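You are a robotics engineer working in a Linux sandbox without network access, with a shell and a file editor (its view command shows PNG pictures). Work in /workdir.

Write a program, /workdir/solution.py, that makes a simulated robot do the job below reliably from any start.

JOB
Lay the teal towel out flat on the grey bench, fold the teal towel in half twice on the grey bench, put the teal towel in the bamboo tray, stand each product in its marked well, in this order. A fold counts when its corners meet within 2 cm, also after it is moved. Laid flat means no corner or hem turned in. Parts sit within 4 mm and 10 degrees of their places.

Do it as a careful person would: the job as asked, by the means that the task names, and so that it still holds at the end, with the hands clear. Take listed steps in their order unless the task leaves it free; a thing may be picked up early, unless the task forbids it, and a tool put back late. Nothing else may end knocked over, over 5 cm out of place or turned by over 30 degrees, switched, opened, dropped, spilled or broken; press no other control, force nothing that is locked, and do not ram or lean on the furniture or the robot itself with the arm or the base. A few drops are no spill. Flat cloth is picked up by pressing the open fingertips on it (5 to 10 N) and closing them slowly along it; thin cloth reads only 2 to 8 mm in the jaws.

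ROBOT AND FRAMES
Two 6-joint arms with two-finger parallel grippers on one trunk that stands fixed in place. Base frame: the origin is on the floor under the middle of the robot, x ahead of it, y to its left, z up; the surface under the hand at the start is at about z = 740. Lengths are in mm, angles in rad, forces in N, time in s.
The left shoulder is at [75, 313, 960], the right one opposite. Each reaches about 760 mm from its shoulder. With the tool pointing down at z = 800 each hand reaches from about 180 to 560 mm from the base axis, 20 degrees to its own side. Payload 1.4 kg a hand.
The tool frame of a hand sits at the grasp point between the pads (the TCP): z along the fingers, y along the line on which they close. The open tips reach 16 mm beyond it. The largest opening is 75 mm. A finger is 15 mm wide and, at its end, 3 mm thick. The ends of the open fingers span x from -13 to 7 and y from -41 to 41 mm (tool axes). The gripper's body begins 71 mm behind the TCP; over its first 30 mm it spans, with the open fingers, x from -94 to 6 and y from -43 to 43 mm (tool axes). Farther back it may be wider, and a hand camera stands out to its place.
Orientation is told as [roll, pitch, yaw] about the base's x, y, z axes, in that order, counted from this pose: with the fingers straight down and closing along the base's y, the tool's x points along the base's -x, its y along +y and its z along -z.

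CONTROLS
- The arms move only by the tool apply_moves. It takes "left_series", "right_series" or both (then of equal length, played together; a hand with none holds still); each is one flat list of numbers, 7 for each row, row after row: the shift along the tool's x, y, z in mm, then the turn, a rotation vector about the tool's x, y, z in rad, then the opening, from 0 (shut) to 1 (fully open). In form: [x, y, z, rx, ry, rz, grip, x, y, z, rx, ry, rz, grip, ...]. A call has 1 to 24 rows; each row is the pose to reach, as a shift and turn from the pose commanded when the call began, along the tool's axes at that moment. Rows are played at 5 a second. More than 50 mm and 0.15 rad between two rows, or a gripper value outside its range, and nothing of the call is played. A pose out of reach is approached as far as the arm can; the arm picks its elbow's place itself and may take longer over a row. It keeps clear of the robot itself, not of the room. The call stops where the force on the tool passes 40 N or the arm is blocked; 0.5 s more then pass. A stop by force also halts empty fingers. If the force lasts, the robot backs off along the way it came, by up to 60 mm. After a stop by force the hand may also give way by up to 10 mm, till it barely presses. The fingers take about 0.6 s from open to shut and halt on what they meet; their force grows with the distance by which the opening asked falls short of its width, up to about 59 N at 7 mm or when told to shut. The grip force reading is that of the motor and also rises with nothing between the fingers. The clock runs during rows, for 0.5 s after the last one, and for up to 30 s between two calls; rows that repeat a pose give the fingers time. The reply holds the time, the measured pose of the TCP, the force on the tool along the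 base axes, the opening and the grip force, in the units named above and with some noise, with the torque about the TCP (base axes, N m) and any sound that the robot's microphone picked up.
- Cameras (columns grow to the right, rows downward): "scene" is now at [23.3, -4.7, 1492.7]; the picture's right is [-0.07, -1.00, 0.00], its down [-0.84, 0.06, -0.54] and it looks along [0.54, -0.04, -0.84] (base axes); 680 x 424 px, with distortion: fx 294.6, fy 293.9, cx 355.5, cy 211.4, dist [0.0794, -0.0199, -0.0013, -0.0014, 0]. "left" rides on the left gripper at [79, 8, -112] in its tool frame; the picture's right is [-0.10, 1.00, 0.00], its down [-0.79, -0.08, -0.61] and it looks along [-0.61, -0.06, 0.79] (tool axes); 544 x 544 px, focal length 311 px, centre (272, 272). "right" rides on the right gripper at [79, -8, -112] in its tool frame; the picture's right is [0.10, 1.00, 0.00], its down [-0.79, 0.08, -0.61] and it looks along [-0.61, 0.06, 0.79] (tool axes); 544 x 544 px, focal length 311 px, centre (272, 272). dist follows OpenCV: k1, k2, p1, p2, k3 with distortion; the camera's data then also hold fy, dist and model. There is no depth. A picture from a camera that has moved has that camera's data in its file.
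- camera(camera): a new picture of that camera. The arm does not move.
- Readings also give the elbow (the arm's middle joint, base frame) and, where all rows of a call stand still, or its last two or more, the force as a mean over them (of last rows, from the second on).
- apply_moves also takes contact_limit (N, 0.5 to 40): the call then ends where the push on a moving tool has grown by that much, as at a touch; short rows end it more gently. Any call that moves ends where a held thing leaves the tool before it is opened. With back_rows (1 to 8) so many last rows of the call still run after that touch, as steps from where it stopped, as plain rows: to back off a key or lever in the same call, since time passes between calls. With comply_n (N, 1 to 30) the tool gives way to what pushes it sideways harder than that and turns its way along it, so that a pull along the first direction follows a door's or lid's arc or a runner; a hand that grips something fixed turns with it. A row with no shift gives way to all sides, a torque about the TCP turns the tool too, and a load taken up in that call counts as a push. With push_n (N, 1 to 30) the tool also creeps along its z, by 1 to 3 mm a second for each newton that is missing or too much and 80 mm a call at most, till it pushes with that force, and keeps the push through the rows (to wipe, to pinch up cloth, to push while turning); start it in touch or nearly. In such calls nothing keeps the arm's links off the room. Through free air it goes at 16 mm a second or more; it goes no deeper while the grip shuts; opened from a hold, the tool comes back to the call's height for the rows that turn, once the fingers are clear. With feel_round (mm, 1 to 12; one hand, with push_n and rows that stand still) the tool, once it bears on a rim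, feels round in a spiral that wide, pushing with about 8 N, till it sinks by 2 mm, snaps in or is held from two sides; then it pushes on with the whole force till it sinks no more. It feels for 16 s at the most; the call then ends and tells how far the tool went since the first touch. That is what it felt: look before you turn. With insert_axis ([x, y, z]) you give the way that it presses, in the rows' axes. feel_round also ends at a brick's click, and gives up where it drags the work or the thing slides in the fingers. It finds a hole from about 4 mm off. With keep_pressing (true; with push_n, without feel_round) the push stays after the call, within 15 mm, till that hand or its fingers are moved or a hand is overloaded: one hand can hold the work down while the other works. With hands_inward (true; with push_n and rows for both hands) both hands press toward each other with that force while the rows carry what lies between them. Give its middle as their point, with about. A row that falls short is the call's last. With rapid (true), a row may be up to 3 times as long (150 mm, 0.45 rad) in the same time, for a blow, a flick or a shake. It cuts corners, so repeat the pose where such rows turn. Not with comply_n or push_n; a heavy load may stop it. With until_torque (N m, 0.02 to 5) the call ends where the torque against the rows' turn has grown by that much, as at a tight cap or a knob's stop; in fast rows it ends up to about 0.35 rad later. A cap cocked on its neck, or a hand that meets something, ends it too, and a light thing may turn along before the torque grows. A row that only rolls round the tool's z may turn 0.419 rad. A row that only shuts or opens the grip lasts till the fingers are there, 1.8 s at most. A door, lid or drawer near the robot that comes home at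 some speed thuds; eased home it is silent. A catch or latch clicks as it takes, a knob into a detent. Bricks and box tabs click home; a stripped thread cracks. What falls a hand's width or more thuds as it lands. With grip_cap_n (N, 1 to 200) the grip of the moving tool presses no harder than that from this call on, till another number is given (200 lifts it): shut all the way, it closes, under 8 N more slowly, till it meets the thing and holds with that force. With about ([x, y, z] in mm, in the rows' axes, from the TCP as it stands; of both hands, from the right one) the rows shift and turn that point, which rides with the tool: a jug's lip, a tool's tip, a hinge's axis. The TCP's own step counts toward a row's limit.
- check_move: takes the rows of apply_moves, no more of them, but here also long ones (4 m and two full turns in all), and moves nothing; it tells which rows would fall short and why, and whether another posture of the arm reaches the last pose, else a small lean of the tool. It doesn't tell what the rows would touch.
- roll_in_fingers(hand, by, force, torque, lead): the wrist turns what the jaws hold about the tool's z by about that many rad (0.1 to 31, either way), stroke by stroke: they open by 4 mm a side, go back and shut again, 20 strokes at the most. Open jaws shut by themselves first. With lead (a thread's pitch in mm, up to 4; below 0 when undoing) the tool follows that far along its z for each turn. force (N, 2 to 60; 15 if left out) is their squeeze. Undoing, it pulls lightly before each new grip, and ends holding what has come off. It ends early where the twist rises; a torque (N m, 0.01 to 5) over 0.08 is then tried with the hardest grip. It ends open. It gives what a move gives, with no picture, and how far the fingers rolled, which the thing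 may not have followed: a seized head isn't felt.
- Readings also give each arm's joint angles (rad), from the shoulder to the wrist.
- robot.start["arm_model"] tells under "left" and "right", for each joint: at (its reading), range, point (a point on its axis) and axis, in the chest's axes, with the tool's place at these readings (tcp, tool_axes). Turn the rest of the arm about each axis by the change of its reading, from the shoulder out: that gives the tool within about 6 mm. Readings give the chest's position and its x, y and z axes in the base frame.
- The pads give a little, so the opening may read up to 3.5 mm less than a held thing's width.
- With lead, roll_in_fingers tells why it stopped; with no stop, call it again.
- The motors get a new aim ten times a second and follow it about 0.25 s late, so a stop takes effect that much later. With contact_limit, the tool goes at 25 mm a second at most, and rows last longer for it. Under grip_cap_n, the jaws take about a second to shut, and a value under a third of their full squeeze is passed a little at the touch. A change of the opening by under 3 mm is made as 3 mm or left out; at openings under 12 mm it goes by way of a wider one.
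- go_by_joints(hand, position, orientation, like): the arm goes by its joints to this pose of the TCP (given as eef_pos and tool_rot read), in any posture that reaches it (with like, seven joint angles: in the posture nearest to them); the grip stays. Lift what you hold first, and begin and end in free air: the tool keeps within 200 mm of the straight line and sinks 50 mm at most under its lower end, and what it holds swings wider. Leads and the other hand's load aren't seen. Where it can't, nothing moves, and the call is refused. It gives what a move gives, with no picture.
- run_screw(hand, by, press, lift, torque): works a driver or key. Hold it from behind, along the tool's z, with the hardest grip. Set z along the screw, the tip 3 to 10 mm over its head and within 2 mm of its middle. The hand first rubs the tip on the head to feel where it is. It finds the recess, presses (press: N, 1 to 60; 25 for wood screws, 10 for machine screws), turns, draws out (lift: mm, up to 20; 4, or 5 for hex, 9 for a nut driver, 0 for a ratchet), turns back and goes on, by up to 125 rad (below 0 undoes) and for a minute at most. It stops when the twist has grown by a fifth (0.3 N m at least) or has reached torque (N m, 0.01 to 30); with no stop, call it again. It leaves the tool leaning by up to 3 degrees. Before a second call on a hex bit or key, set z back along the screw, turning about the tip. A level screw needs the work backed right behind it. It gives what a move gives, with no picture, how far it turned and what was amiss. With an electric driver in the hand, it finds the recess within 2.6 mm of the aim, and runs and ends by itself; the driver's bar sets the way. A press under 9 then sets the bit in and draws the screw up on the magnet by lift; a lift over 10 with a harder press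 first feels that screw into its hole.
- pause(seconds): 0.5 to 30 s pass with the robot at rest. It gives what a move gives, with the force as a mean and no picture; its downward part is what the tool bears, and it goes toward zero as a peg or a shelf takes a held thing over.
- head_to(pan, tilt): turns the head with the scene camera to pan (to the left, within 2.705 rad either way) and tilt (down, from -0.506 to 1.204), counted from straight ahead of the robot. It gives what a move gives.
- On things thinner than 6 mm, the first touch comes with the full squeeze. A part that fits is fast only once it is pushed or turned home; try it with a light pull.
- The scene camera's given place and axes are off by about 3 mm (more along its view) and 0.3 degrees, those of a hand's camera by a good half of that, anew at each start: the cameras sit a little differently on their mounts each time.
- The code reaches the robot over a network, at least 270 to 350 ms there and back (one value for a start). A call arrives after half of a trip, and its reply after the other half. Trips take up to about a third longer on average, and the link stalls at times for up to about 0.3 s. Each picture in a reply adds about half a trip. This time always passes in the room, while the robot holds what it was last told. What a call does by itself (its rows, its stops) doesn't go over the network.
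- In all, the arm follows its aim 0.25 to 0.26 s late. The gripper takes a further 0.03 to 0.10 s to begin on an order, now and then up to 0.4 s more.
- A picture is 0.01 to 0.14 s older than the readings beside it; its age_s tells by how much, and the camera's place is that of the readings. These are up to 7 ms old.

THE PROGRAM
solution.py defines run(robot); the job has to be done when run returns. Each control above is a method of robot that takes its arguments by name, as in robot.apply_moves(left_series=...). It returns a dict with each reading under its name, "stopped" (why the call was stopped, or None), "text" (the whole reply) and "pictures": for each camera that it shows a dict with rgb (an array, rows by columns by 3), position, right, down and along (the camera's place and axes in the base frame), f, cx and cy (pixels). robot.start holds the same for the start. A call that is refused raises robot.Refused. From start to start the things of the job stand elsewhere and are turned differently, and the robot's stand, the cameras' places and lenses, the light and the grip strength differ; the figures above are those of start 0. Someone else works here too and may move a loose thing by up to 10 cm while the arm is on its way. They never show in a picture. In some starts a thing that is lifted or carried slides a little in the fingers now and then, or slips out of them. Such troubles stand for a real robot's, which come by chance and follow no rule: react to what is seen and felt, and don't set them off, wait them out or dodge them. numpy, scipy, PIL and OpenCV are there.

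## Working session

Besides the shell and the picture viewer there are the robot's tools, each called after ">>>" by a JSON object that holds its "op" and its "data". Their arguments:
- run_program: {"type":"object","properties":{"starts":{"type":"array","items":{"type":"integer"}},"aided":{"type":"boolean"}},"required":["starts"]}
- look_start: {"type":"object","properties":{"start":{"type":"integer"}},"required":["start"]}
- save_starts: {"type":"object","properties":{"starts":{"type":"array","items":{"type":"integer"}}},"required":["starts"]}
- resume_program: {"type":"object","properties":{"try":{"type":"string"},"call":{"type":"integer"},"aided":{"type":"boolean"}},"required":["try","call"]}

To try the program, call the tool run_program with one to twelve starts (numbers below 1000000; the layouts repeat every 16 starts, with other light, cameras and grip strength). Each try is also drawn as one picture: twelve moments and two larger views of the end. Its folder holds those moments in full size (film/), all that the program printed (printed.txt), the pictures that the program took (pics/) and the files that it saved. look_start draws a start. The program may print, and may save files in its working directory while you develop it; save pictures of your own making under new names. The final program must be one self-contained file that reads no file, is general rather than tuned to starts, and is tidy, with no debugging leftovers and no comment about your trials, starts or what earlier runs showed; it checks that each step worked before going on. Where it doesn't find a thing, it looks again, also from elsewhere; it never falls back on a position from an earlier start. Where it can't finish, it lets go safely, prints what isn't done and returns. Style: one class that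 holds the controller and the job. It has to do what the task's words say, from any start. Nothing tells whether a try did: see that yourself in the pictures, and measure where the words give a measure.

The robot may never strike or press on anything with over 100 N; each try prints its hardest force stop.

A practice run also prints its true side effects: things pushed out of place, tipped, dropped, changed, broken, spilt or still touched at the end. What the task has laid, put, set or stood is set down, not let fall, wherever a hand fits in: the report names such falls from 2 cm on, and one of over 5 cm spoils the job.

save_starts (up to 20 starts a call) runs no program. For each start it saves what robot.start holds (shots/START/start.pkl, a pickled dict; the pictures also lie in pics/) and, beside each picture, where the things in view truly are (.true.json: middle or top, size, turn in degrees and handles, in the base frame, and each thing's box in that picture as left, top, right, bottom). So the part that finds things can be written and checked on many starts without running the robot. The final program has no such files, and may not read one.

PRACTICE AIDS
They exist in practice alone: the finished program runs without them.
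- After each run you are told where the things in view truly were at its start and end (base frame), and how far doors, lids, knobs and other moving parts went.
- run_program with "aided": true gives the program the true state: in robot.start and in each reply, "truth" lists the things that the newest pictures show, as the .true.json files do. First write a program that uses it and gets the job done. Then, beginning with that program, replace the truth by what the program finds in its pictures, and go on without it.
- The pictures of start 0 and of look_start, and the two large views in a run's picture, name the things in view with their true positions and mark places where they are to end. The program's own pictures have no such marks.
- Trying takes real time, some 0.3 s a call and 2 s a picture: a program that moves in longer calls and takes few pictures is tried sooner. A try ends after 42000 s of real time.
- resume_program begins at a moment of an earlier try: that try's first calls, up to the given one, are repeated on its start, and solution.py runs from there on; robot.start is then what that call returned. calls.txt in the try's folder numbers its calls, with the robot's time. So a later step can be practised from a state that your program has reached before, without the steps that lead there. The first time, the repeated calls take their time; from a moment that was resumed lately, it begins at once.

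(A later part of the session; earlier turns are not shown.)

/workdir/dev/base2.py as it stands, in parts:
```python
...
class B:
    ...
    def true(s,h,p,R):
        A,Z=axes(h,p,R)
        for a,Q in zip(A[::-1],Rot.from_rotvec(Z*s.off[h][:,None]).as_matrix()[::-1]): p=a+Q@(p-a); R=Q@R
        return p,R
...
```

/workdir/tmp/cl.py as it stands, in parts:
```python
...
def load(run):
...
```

View /workdir/runs/108_start290/film.png

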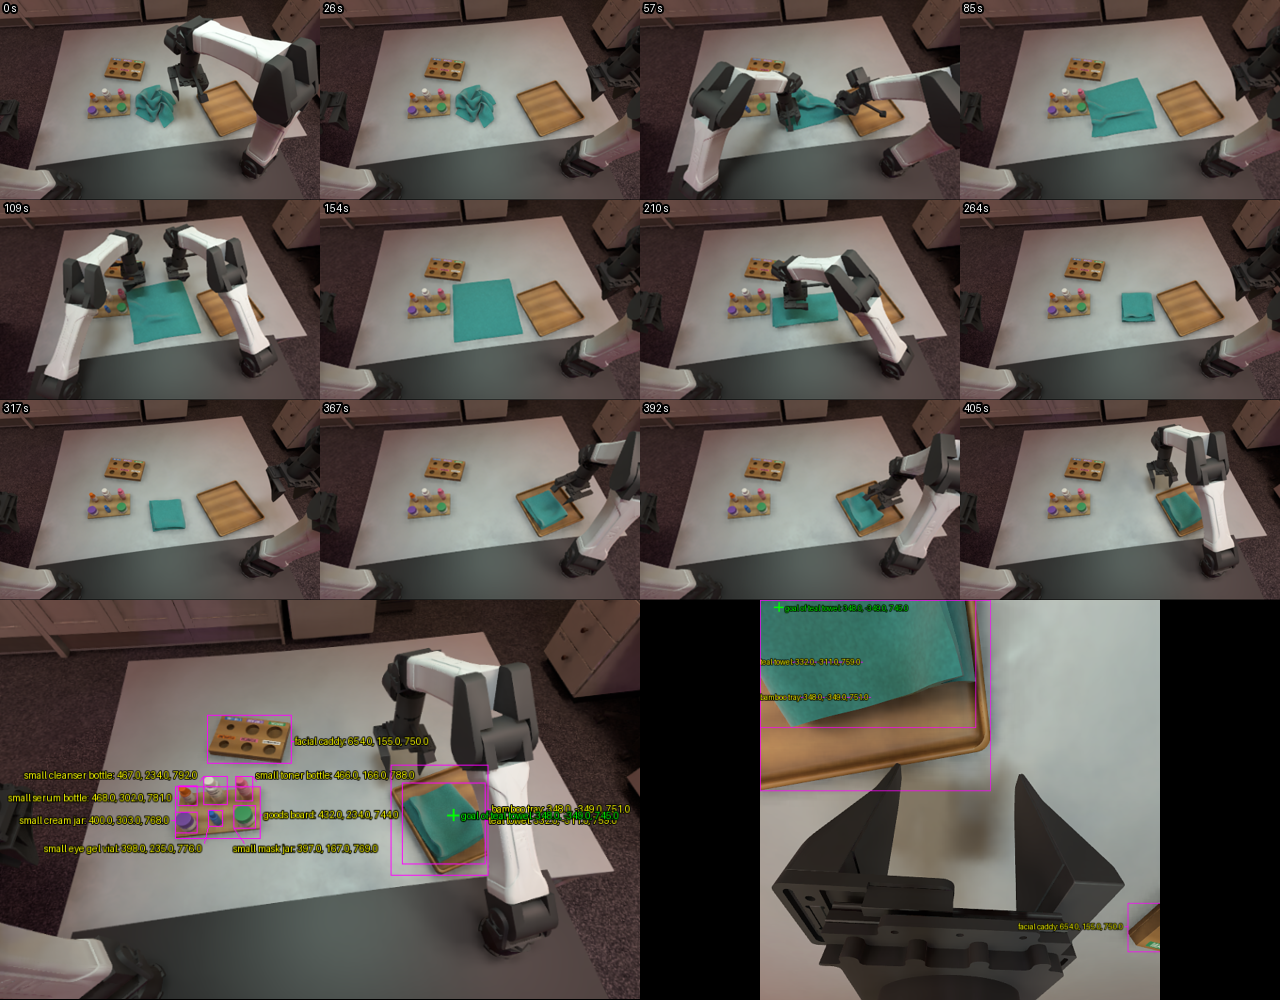

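```bash
cd /workdir && python3 - <<'EOF'
import json,glob
f=sorted(glob.glob('/workdir/shots/*/**/*scene*.true.json',recursive=True))[1]
d=json.load(open(f))
for t in (d if isinstance(d,list) else d['things']):
    if 'tray' in t['name']: print(t)
EOF
grep -vE "MARK|travel/park" runs/108_start285/out.txt | sed -n '/^4[0-9] /,$p' | head -110 | cut -c1-175
```

```text
{'name': 'facial tray', 'top': [405.0, -368.0, 745.0], 'size': [228.0, 228.0], 'yaw': -71.0}
{'name': 'bamboo tray', 'centre': [405.0, -368.0, 751.0], 'size': [240.0, 240.0, 22.0], 'yaw': -71.0, 'tilt': 0, 'foot_top_z': [740.0, 762.0], 'box': [409, 178, 518, 259]}
40 103.9 carry/rise/smooth l tips [265.6 208.3 802.5] err [-0.3  3.2 -1.8] [1.1 0.  0.2] F [-1.5, -1.1, -2.9] gap 0.0
40 103.9 carry/rise/smooth r tips [251.6 -60.3 799.4] err [-0.5 -1.8 -3.3] [-0.3  0.1 -0.1] F [-0.1, 1.0, -2.7] gap 0.0
42 cam scene look/overlook/lay_flat [[228, -83, 748], [538, -67, 743], [543, 243, 743], [227, 228, 744]] 753.0 0.99
FLAT 0.99 [308. 305. 314. 307.] [[227.0, -82.0], [226.0, 226.0]]
43 115.1 carry/travel/take_edge l tips [523.5 221.6 807.5] err [ 1.3 -1.6  3. ] [ 0.1 -0.5 -0.1] F [9.3, -2.6, 1.1] gap 74.8
43 115.1 carry/travel/take_edge r tips [515.7 -50.8 808.4] err [ 0.6 -0.9  3.8] [ 0.4 -0.3 -0.2] F [1.3, 0.0, -0.6] gap 74.8
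44 cam right look/take_edge/fold [[228, -83, 748], [538, -67, 743], [543, 243, 743], [227, 228, 744]] 753.0 0.99
45 cam left look/take_edge/fold [[228, -83, 748], [538, -67, 743], [543, 243, 743], [227, 228, 744]] 753.0 0.99
46 118.1 press/pinch/take_edge l tips [519.5 225.6 762.9] err [ 0.9 -1.3  4.4] [-0.  -0.4  0.1] F [-1.6, 0.5, 0.6] gap 41.6
46 118.1 press/pinch/take_edge r tips [520.4 -45.6 760.9] err [-1.6  0.4  2.4] [-0.4  0.2 -0.2] F [-3.6, -1.5, -0.2] gap 41.6
47 120.0 press/pinch/take_edge l tips [519.1 226.5 740.5] err [ 1.5 -1.6 10. ] [-0.  -0.5  0.1] F [0.2, -0.4, 3.1] gap 41.8
47 120.0 press/pinch/take_edge r tips [525.  -45.  747.3] err [ 1.4  1.3 16.8] [-0.  -0.4 -0.2] F [1.4, 0.8, 5.4] gap 41.6
48 123.7 pinch/take_edge/fold l tips [511.6 225.3 742.4] err [11.5 -1.9 12.6] [-0.3 -2.3 -0.2] F [7.5, -1.5, 3.6] gap 4.0
48 123.7 pinch/take_edge/fold r tips [518.6 -39.5 747.9] err [12.4  7.2 17.7] [ 2.2 -2.5 -0.1] F [0.3, 0.2, 4.4] gap 4.4
49 125.0 carry/rise/take_edge l tips [514.6 225.8 775.2] err [2.8 0.5 4.8] [ 0.  -1.  -0.1] F [-2.5, 0.6, -0.3] gap 3.6
49 125.0 carry/rise/take_edge r tips [518.6 -38.1 777.7] err [0.1 1.1 1.7] [1.  0.1 0.1] F [-8.5, -3.6, 0.1] gap 4.6
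50 130.7 carry/drape/fold l tips [402.9 207.  826.2] err [-1.1 -1.9 -2.8] [-0.5  0.6 -0.2] F [3.2, -0.7, 0.9] gap 3.6
50 130.7 carry/drape/fold r tips [388.2 -57.8 827.3] err [-0.8  0.7 -1.7] [0.3 0.5 0.3] F [3.3, 1.6, -1.1] gap 4.4
51 132.2 carry/drape/fold l tips [385.6 206.6 815.4] err [-0.9 -1.4 -1.6] [-0.5  0.6  0.1] F [6.9, -2.2, -1.4] gap 3.6
51 132.2 carry/drape/fold r tips [370.9 -58.1 815.3] err [-0.6  1.3 -1.7] [0.3 0.5 0.3] F [1.9, 0.5, 0.1] gap 4.4
52 cam left look/fold/fold_twice [[286, -80, 749], [374, -81, 816], [392, 215, 819], [297, 230, 744]] 827.0 0.52
53 cam right look/fold/fold_twice [[286, -80, 749], [374, -81, 816], [392, 215, 819], [297, 230, 744]] 827.0 0.52
W left [290.4 230.2 744. ] None [ 95. -24.  71.] [17. -0.]
W right [286.4 -79.4 744. ] None [84. 21. 71.] [23. 30.]
54 135.4 carry/drape/fold l tips [362.3 205.7 785.3] err [-0.2 -1.1 -1.6] [-0.5  0.6 -0. ] F [1.9, -0.6, -0.6] gap 3.4
54 135.4 carry/drape/fold r tips [341.5 -58.8 785.5] err [-0.8  1.4 -1.5] [0.6 0.7 0.4] F [0.3, 0.9, -1.4] gap 4.4
55 cam left look/fold/fold_twice [[286, -80, 749], [345, -82, 785], [366, 215, 788], [297, 230, 744]] 795.0 0.52
56 cam right look/fold/fold_twice [[286, -80, 749], [345, -82, 785], [366, 215, 788], [297, 230, 744]] 795.0 0.52
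W left [291.5 228.2 744. ] None [ 71. -23.  41.] [17. -0.]
W right [285.1 -78.4 744. ] None [56. 20. 42.] [23. 30.]
57 138.9 carry/drape/fold l tips [345.5 201.8 760.7] err [ 6.5 -3.2  4.5] [-0.7 -1.4  0.2] F [0.6, -1.1, 6.9] gap 3.4
57 138.9 carry/drape/fold r tips [318.2 -58.4 759. ] err [1.9 3.4 2.9] [ 1.  -0.   0.3] F [0.9, 0.5, 1.0] gap 4.4
58 cam left look/fold/fold_twice [[282, -79, 749], [323, -81, 754], [349, 213, 768], [297, 230, 745]] 778.0 0.52
59 cam right look/fold/fold_twice [[282, -79, 749], [323, -81, 754], [349, 213, 768], [297, 230, 745]] 778.0 0.52
W left [287.7 227.2 744. ] None [ 58. -25.  17.] [17. -0.]
W right [278.8 -72.4 744. ] None [39. 14. 15.] [23. 30.]
60 142.4 fold/fold_twice/do_towel l tips [325.7 203.  771.4] err [ 1.8 -1.2 -0.3] [-0.4 -0.2 -0.2] F [0.7, -1.6, -0.7] gap 43.6
60 142.4 fold/fold_twice/do_towel r tips [302.7 -62.  771. ] err [ 1.4  0.7 -0.7] [-0.2  0.1  0.4] F [1.2, 1.4, -2.0] gap 44.4
61 145.3 carry/fold/fold_twice l tips [310.4 205.2 837.5] err [0.5 0.1 0.5] [ 0.2 -0.4  0.3] F [-1.8, 0.2, 0.0] gap 43.6
61 145.3 carry/fold/fold_twice r tips [284.5 -60.8 833.5] err [-0.8 -1.3 -3.5] [-0.5 -0.  -0.2] F [-0.9, 0.3, -1.8] gap 44.4
63 cam scene look/overlook/fold_twice [[273, -77, 748], [282, -72, 757], [317, 232, 749], [299, 232, 744]] 763.0 0.52
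TW 2 [[271.0, -75.0, 748.0], [426.0, -89.0, 748.0], [460.0, 230.0, 748.0], [297.0, 230.0, 748.0]] [155. 320. 163. 306.] 0.52 [[273.0, -77.0, 748.0], [282.0, -72.0, 757.0], [31
64 157.0 carry/travel/peek r tips [336.4 200.2 792.6] err [ 0.2 -1.9  1.7] [ 0.2  0.  -0. ] F [-3.6, -5.3, 0.6] gap 75.0
65 158.1 carry/travel/peek r tips [336.5 200.1 792.9] err [ 0.3 -2.   2. ] [ 0.2  0.1 -0. ] F [-3.2, -3.4, 0.1] gap 75.0
66 cam right look/peek/<genexpr> [[273, -77, 748], [282, -72, 757], [317, 232, 749], [299, 232, 744]] 763.0 0.52
PEEK f1 right 66 18.226683735666228
67 162.7 carry/travel/peek r tips [318.  -64.5 793.7] err [-0.4  2.3  2.8] [ 0.4 -0.1 -0.1] F [0.0, 0.4, 0.4] gap 75.0
68 cam right look/peek/<genexpr> [[273, -77, 748], [282, -72, 757], [317, 232, 749], [299, 232, 744]] 763.0 0.52
PEEK f1 right 68 12.563980261047805
69 168.3 carry/travel/slide r tips [363.4  72.7 794.4] err [-0.2 -1.2  0.4] [-0.2 -0.3 -0.1] F [-4.0, -5.4, 0.7] gap 75.0
70 169.5 press/slide/fold_twice r tips [364.5  75.2 762.7] err [ 0.8  1.2 -0.3] [ 0.3 -0.6 -0. ] F [-0.8, -1.5, -0.3] gap 75.0
71 171.2 press/slide/fold_twice r tips [364.6  74.7 750.3] err [ 1.8  2.  10.3] [ 0.5 -0.8 -0. ] F [6.8, 9.2, 2.2] gap 75.0
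72 175.5 carry/slide/fold_twice r tips [356.    9.8 747.9] err [3.  9.5 7.9] [ 1.8 -0.5  0.5] F [1.2, 2.6, 3.1] gap 74.8
73 177.2 carry/rise/slide r tips [354.8  11.6 806. ] err [-1.   1.6 -1.9] [0.7 0.8 0.3] F [8.3, 6.2, -1.1] gap 75.0
75 cam scene look/overlook/fold_twice [[210, 95, 749], [216, 88, 757], [505, 69, 749], [503, 87, 744]] 767.0 0.5
TW 2 [[197.0, -60.0, 748.0], [514.0, -70.0, 748.0], [497.0, 83.0, 748.0], [209.0, 94.0, 748.0]] [317. 154. 289. 154.] 0.49 [[210.0, 95.0, 749.0], [216.0, 88.0, 757.0], [505.0,
76 187.2 carry/travel/take_edge l tips [481.1  63.  812.7] err [1.2 0.3 3.7] [ 0.  -0.1  0.2] F [-0.8, 0.3, 0.5] gap 74.8
76 187.2 carry/travel/take_edge r tips [498.9 -50.4 812.3] err [ 1.2 -2.   3.3] [-0.2 -0.1 -0.2] F [-0.1, -0.3, 0.4] gap 75.0
77 cam right look/take_edge/fold [[210, 95, 749], [216, 88, 757], [505, 69, 749], [503, 87, 744]] 767.0 0.5
78 cam left look/take_edge/fold [[210, 95, 749], [216, 88, 757], [505, 69, 749], [503, 87, 744]] 767.0 0.5
79 190.1 press/pinch/take_edge l tips [476.8  64.9 766.3] err [ 0.4 -1.   3.3] [-0.1 -0.2  0.3] F [1.0, -0.6, 0.3] gap 55.6
79 190.1 press/pinch/take_edge r tips [495.4 -46.6 766.6] err [ 1.7 -2.5  3.6] [-0.1 -0.3  0.1] F [0.6, -1.0, 0.6] gap 56.0
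80 192.0 press/pinch/take_edge l tips [477.3  65.3 746.7] err [ 1.4 -1.6 11.7] [-0.2 -0.3  0.3] F [-1.6, 0.2, 5.2] gap 55.6
80 192.0 press/pinch/take_edge r tips [495.  -43.7 750.1] err [ 2.9 -2.2 15.1] [-0.  -0.4 -0.2] F [-3.0, -1.7, 5.0] gap 55.8
81 195.7 pinch/take_edge/fold l tips [462.6  61.8 748. ] err [11.2 -5.4 13.4] [-2.6 -2.1  0.9] F [5.9, -0.1, 2.7] gap 4.0
81 195.7 pinch/take_edge/fold r tips [477.9 -35.9 753.3] err [10.6  4.3 18.8] [ 2.  -1.9 -0.5] F [4.6, 1.7, 4.2] gap 6.0
82 197.5 carry/rise/take_edge l tips [460.2  62.3 772.8] err [-2.2  0.7 -3.3] [-0.3  1.1  0.5] F [-7.8, 2.5, -0.1] gap 3.6
82 197.5 carry/rise/take_edge r tips [476.1 -37.6 776.8] err [-1.8 -1.7 -4.6] [-0.2  0.7 -0.2] F [1.6, 0.7, 0.3] gap 4.0
83 199.4 take_edge/fold/fold_twice r tips [487.3 -38.9 756.5] err [-5.9  4.8  3.2] [1.4 1.9 0. ] F [0.0, -0.1, 1.7] gap 4.0
84 200.9 set_opening/take_edge/fold r tips [492.6 -41.7 756.5] err [-0.9  2.2  3.3] [0.7 0.4 0.3] F [-1.5, -1.3, 0.3] gap 56.2
85 202.1 carry/rise/take_edge r tips [491.3 -40.7 780.3] err [-1.1  0.9 -4.3] [0.5 0.7 0.3] F [-4.7, -1.5, -1.3] gap 56.2
86 203.8 take_edge/fold/fold_twice l tips [475.2  65.8 753.8] err [-0.9  0.1  0.7] [-0.6  0.6  0.1] F [1.7, 0.1, 0.2] gap 3.6
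87 205.3 set_opening/take_edge/fold l tips [475.4  66.8 752.6] err [-0.8  0.9 -0.5] [-0.1  0.4  0. ] F [2.2, -0.6, -0.3] gap 56.2
88 206.7 carry/rise/take_edge l tips [473.7  67.1 776.3] err [-1.6  0.3 -4.3] [-0.1  0.4  0. ] F [3.7, -0.5, -2.7] gap 56.2
89 208.0 shift/take_edge/fold l tips [475.3  66.3 807.6] err [-0.1 -0.4 -3. ] [-0.2  0.1 -0. ] F [-0.8, 0.0, -0.6] gap 75.0
89 208.0 shift/take_edge/fold r tips [492.1 -40.6 811.5] err [-0.4  0.9 -3.1] [ 0.7  0.5 -0.1] F [1.1, 0.1, -1.0] gap 75.0
90 cam right look/take_edge/fold [[209, 93, 749], [214, 85, 758], [511, 65, 746], [495, 85, 743]] 764.0 0.51
91 cam left look/take_edge/fold [[209, 93, 749], [214, 85, 758], [511, 65, 746], [495, 85, 743]] 764.0 0.51
92 210.8 press/pinch/take_edge l tips [480.3  62.2 765.2] err [ 0.4 -0.7  2.2] [-0.1 -0.1 -0. ] F [-8.6, 2.5, -1.1] gap 62.0
92 210.8 press/pinch/take_edge r tips [496.4 -41.2 764.6] err [-0.7  1.4  1.6] [-0.2 -0.2  0.3] F [3.7, 1.0, 0.8] gap 62.0
93 212.9 press/pinch/take_edge l tips [482.3  62.5 748.5] err [ 2.8 -1.  17.5] [-0.1 -0.3  0.1] F [-0.6, 0.5, 5.5] gap 61.6
93 212.9 press/pinch/take_edge r tips [498.2 -41.5 752.1] err [ 0.4  2.3 21. ] [ 0.4 -0.3  0.2] F [-8.7, -3.3, 7.2] gap 61.6
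94 216.6 pinch/take_edge/fold l tips [466.2  57.6 747.6] err [14.1 -6.2 17. ] [-3.2 -2.7  1.1] F [3.9, -0.6, 4.2] gap 5.2
94 216.6 pinch/take_edge/fold r tips [481.3 -35.1 751.5] err [11.   7.2 20.8] [ 2.9 -2.  -0.5] F [-0.8, -0.6, 4.5] gap 5.2
95 218.6 carry/rise/take_edge l tips [466.   58.  774.2] err [-0.1  0.7 -1.6] [-0.8  0.7  0.4] F [4.2, 0.1, 0.5] gap 2.4
95 218.6 carry/rise/take_edge r tips [479.3 -35.  777.9] err [-1.8  0.1 -1.7] [ 0.3  0.9 -0.2] F [3.6, 1.0, -0.7] gap 4.8
96 220.3 take_edge/fold/fold_twice l tips [476.6  61.9 756.3] err [-2.9 -0.8  3. ] [-0.8  1.4  0.2] F [11.9, -1.9, -1.5] gap 2.4
97 221.8 set_opening/take_edge/fold l tips [478.4  62.8 752. ] err [-1.4 -0.1 -1.1] [-0.3  0.6  0.1] F [0.4, -0.5, -0.4] gap 62.2
98 223.1 carry/rise/take_edge l tips [477.6  62.7 776.5] err [-0.7  0.  -3.5] [-0.4  0.4  0. ] F [1.5, -0.8, -2.4] gap 62.2
99 224.4 shift/take_edge/fold l tips [479.2  62.6 806.4] err [ 0.8 -0.1 -3.6] [-0.2 -0.1  0.1] F [-0.3, 0.5, -0.3] gap 75.0
100 cam left look/take_edge/fold [[210, 89, 750], [215, 81, 757], [520, 51, 757], [514, 74, 744]] 793.0 0.48
101 226.5 press/pinch/take_edge l tips [479.6  55.4 765.1] err [0.8 1.3 2.2] [ 0.3 -0.6 -0. ] F [0.4, -0.3, 0.4] gap 68.0
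102 228.6 press/pinch/take_edge l tips [480.9  53.6 751.5] err [ 3.1  0.9 20.5] [-0.3 -0.3  0.4] F [-11.2, 4.4, 7.1] gap 67.8
103 232.2 pinch/take_edge/fold l tips [451.8  47.9 747.9] err [ 4.9 -5.3 17.1] [-2.6 -0.2  1.2] F [-4.5, 2.6, 5.7] gap 3.6
104 233.5 carry/rise/take_edge l tips [450.2  46.7 774.4] err [-1.5 -1.  -1.7] [-1.2  0.8  0.1] F [6.4, -1.1, -1.4] gap 3.4
105 235.5 take_edge/fold/fold_twice l tips [475.4  55.2 751.4] err [-3.   1.1 -1.7] [-0.1  1.2  0.5] F [-8.1, 2.9, 1.1] gap 3.4
106 237.0 set_opening/take_edge/fold l tips [475.   54.5 754.9] err [-3.5  0.5  1.7] [-0.5  1.1  0.7] F [4.1, -1.8, -1.4] gap 68.4
107 238.2 carry/rise/take_edge l tips [474.   54.6 779.4] err [-0.8  0.2 -3.6] [-0.5  0.7  0.4] F [-11.0, 1.9, 0.7] gap 68.4
108 239.5 shift/take_edge/fold l tips [473.8  52.7 809.4] err [-1.1 -1.6 -3.6] [-0.6  0.4  0.3] F [-0.4, 0.1, -1.3] gap 75.0
109 240.8 set_opening/let_go/fold l tips [473.6  52.8 809.7] err [-1.3 -1.5 -3.4] [-0.6  0.5  0.3] F [0.0, 0.2, -1.2] gap 45.0
109 240.8 set_opening/let_go/fold r tips [479.3 -35.8 777.7] err [-1.9 -0.7 -1.9] [-0.   0.7 -0.1] F [0.1, 0.2, -0.3] gap 44.8
110 242.3 carry/rise/let_go l tips [472.6  51.2 868.6] err [-0.9 -1.5 -1.2] [-0.6  0.3  0.2] F [-13.1, 2.8, -2.3] gap 45.0
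110 242.3 carry/rise/let_go r tips [479.2 -35.9 833.7] err [-0.1 -0.1 -4. ] [ 0.1  0.4 -0.2] F [4.2, 0.7, -1.0] gap 44.8
112 cam scene look/overlook/fold_twice [[210, 89, 750], [215, 81, 757], [510, 59, 749], [517, 76, 746]] 767.0 0.5
TW 2 [[205.0, -66.0, 748.0], [520.0, -77.0, 748.0], [511.0, 73.0, 748.0], [208.0, 87.0, 748.0]] [316. 150. 303. 153.] 0.5 [[210.0, 89.0, 750.0], [215.0, 81.0, 757.0], [510.0, 
113 252.8 carry/travel/take_edge l tips [494.4  52.7 812. ] err [ 1.4 -0.   3.1] [ 0.  -0.2  0.2] F [-0.1, 0.9, 1.1] gap 75.0
113 252.8 carry/travel/take_edge r tips [504.4 -56.6 813.2] err [ 0.6 -1.4  4.2] [-0.2 -0.2 -0.2] F [-0.7, 0.7, 1.9] gap 74.8
114 cam right look/take_edge/fold [[210, 89, 750], [215, 81, 757], [510, 59, 749], [517, 76, 746]] 767.0 0.5
115 cam left look/take_edge/fold [[210, 89, 750], [215, 81, 757], [510, 59, 749], [517, 76, 746]] 767.0 0.5
116 255.5 press/pinch/take_edge l tips [487.7  54.4 767.8] err [ 1.7 -0.7  4.8] [-0.1 -0.3  0.2] F [7.3, -1.5, -1.0] gap 56.0
```

```bash
cd /workdir && ls src && wc -l src/* && cat src/h_job.py
```

```text
a_head.py
b_arm.py
c_see.py
d_towel.py
d_wares.py
e_cloth.py
f_wares.py
g_place.py
h_job.py
   337 src/a_head.py
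   169 src/b_arm.py
   294 src/c_see.py
   110 src/d_towel.py
   142 src/d_wares.py
   512 src/e_cloth.py
    65 src/f_wares.py
   225 src/g_place.py
   176 src/h_job.py
  2030 total

    # -------------------------------------------------------------- the job

    def folded(self, view, layers):
        """The towel's corners, if its outline is that of a towel that lies in so many layers; else None."""
        quad, sides, area = self.towel_quad(view, layers)
        self.robot.tw(layers, quad, sides, area)
        wanted, slack = ((152, 152, 305, 305), 50) if layers == 2 else ((153,) * 4, 42)
        return quad if 0.88 < area * layers < 1.16 and abs(np.sort(sides) - wanted).max() < slack else None

    def peek(self, quad, index, layers, floor=BENCH):
        """Look straight down on a corner of the folded towel. Gives how far apart its layers' corners lie, the top
        layer's corner and the view."""
        quad = quad * (1, 1, 0) + (floor + 5 + 3 * layers) * UP
        out = bearing(quad[index] - arm_base("right"))
        poses = [self.viewpoint("right", quad[index], 180, yaw - out, -10) for yaw in (0, -45, 90, 45, -90)]
        self.travel({"right": max(poses, key=lambda pose: min(self.room("right", *pose), 6))}, opening=OPEN)
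        view = self.look("right")
        corners = self.layer_corners(view, quad, index)
        if corners is None:
            self.robot.gap(index, quad[0, 2], 999)
            return np.inf, quad[index], view
        spread = np.linalg.norm(corners[:, None] - corners, axis=2).max()
        self.robot.gap(index, quad[0, 2], spread * (1 - 0.04 * layers))
        return spread * (1 - 0.04 * layers), corners[-1], view  # the layers' thickness makes them look farther apart

    def overhang(self, scene, stack, index, gap):
        """How far the upper layers of a stack pass its lowest corner, which they hide then, along its two sides. They
        make the stack longer by that much, and wider at its loose end."""
        out, aside, _ = corner_axes(stack, index) @ self.towel_outline(scene, BENCH + 12)[0].T
        length = np.ptp(out[aside > aside.max() - 55])
        loose_end, creased_end = np.ptp(aside[out > out.max() - 55]), np.ptp(aside[out < out.min() + 45])
        self.robot.p('HID', length - 0.3 * gap - 152, loose_end - creased_end / 2 - 79)
        return np.array([length - 0.3 * gap - 152, loose_end - creased_end / 2 - 79])

    def fold_twice(self, quad, limit):
        """Fold the flat towel, turn the strip so that it points ahead, and fold it again, while all goes well."""
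        self.fold(quad, 1)
        view = self.overlook()
        strip, wooden = self.folded(view, 2), self.wooden(view)
        if strip is None:
            return
        if any(self.peek(strip, index, 2)[0] > limit + 3 for index in (3, 0)):
            return self.unfold(strip, 2)
        goal = np.array([354, self.lane - 55, strip[0, 2]])
        pivot = max((goal + (5, y, 0) for y in range(68, 35, -4)),  # where the strip has room to turn
                    key=lambda point: np.linalg.norm(wooden - point, axis=1).min(initial=188))
        for tries in range(5):
            ahead = strip[1] + strip[2] - strip[0] - strip[3]
            crosswise = np.linalg.norm(ahead) < 1.5 * TOWEL
            angle = -bearing(ahead) - 90 * crosswise
            if abs(angle) > 8 + 3 * tries or np.linalg.norm(strip.mean(0) - goal) > 20 + 3 * tries:
                self.slide(strip.mean(0) + UP, goal, angle, pivot if crosswise else None)
            else:
                self.fold(strip, 2)
            strip = self.folded(self.overlook(), 2)
            if strip is None:
                return

    def tidy(self, limit):
        """Stroke the twice folded towel if its loose corners need it, and open it again if they don't meet then.
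        Tells whether they do."""
        for enough, flattened in ((17, 0), (np.inf, 4)):  # a stroked stack is lower, so it looks smaller
            scene = self.overlook()
            stack = self.folded(scene, 4)
            if stack is None:
                return False
            gap, _, view = self.peek(stack, 3, 4)
            hidden = np.linalg.norm((self.overhang(scene, stack, 3, gap) + flattened).clip(0))
            worst = np.inf if self.flap_on_top(view, stack, 3) else max(gap, hidden)
            if gap < enough or worst > 45:
                break
            self.stroke_stack(stack)
        if worst > limit:
            self.unfold(stack, 4)
        return worst <= limit

    def find_stack(self, loose):
        """The corners of the twice folded towel, the one that lies towards a bearing third; None if it isn't one."""
        stack = self.folded(self.survey(["tray"]), 4)
        return None if stack is None else np.roll(stack, 2 - (stack @ heading(loose)).argmax(), 0)

    def push_stack(self, stack, to, home):
        """Push the stack along the tray. If the tray goes along, draw it back home by its rim. Gives the stack."""
        self.sweep_tray(stack, to)
        stack = self.find_stack(45 + home[2])
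        aside, dragged, _ = relative(home, at_height(self.tray_frame(), 0))
        if stack is None or not (abs(aside) < 15 < dragged < 90):
            return stack
        self.robot.p('BACK', dragged)
        self.sweep_tray(stack, -98 - dragged)
        return self.find_stack(45 + home[2])

    def even_out(self, stack, limit):
        """Push the stack in the tray till all its layers have come to the wall. Gives how far apart its corners lie
        then. If that is over the limit, the towel is spread out again."""
        home, to, needed = self.tray_frame(), -29, np.inf
        for _ in range(4):
            stack = self.push_stack(stack, to, home)
            if stack is None:
                return np.inf
            scene = self.overlook()
            gap, top, view = self.peek(stack, 2, 4, TRAY_FLOOR)
            self.fit([view], ["tray"], (14, 8, 5, 3))
            short = 105 - relative(self.tray_frame(), top)[1]
            lag, aside = self.overhang(scene, stack, 2, gap)
            self.robot.p('WALL', 105 - short, lag)
            gap = max(gap, np.hypot(max(lag + 5, 3 - short, 0), max(aside, 0)))
            before, needed = needed, max(short, lag - 1)
            if needed < 5.5 or short < -6 or needed > before - 1 and gap <= limit:
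                break
            if short < 30:  # a stack that hardly moved gets the same push again
                to = min(to + needed, -10)
        if gap > limit:
            self.spread((at_height(stack[2], TRAY_FLOOR + 20), bearing(stack[0] - stack[2]), 10), stacked=True)
        return gap

    def stow(self, limit):
        """Turn the stack's second crease to the tray, and put the stack in. Gives how far apart its corners lie
        there, infinitely far if it didn't get there."""
        loose = 135  # the bearing of the loose corners from the stack's middle
        slides = 0
        for _ in range(7):
            stack = self.find_stack(loose)
            if stack is None:
                break
            middle, (x, y, yaw) = at_height(stack.mean(0), BENCH + 17), self.tray_frame()
            if abs(relative((x, y, yaw), stack)[:, :2]).max() < 124:
                return self.even_out(stack, limit)
            if abs(middle[1] - self.lane) > 130:
                break
            beside = x - (self.lane - y) * np.tan(np.radians(yaw))
            goal = np.array([np.clip(beside, 330, 430), self.lane, middle[2]])
            loose = 45 + 0.7 * yaw
            angle = wrapped(loose - 45 - bearing(stack[1] + stack[2] - stack[0] - stack[3]))
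            if abs(angle) > 10 + 3 * slides or np.linalg.norm(middle - goal) > 25 + 6 * slides:
                slides += 1
                self.slide(middle, goal, angle)
            else:
                self.put_in_tray(stack)
        return np.inf

    def do_towel(self):
        """Lay the towel flat, fold it twice and put it in the tray; where that goes wrong, open it and begin anew.
        Tells whether its corners meet."""
        for attempt in range(ATTEMPTS):
            limit = NEAT if attempt < ATTEMPTS - 2 and self.reading["clock"] < PATIENCE else 2 * NEAT
            self.lane = self.find_lane(self.survey(["tray"]))
            self.fold_twice(self.lay_flat(), limit)
            gap = self.stow(limit) if self.tidy(limit) else np.inf
            if gap <= limit:
                return gap <= NEAT
            self.robot.again()
        raise Unfinished("the towel isn't folded and in the tray")

    def stop_safely(self):
        """Set down what the hands hold, and take them away."""
        if self.taken_at is not None:
            self.set_down(self.taken_at)
        self.lay_down([{hand: (at_height(self.tips(hand), CLOTH + 10), self.aim(hand)[1])
                        for hand in HANDS if self.holds(hand)}])

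    def run(self):
        left_to_do = ["fold the towel and put it in the tray", "stand the products in their wells"]
        try:
            self.calibrate()
            neat = self.do_towel()
            left_to_do[:1] = [] if neat else ["make the towel's corners meet within 2 cm"]
            self.stand_products()
            left_to_do.pop()
            self.park()
        except (Unfinished, self.robot.Refused) as trouble:
            print("Stopped:", trouble)
            with suppress(self.robot.Refused):
                self.stop_safely()
        print("Not done: " + "; ".join(left_to_do) if left_to_do else "Done.")
```

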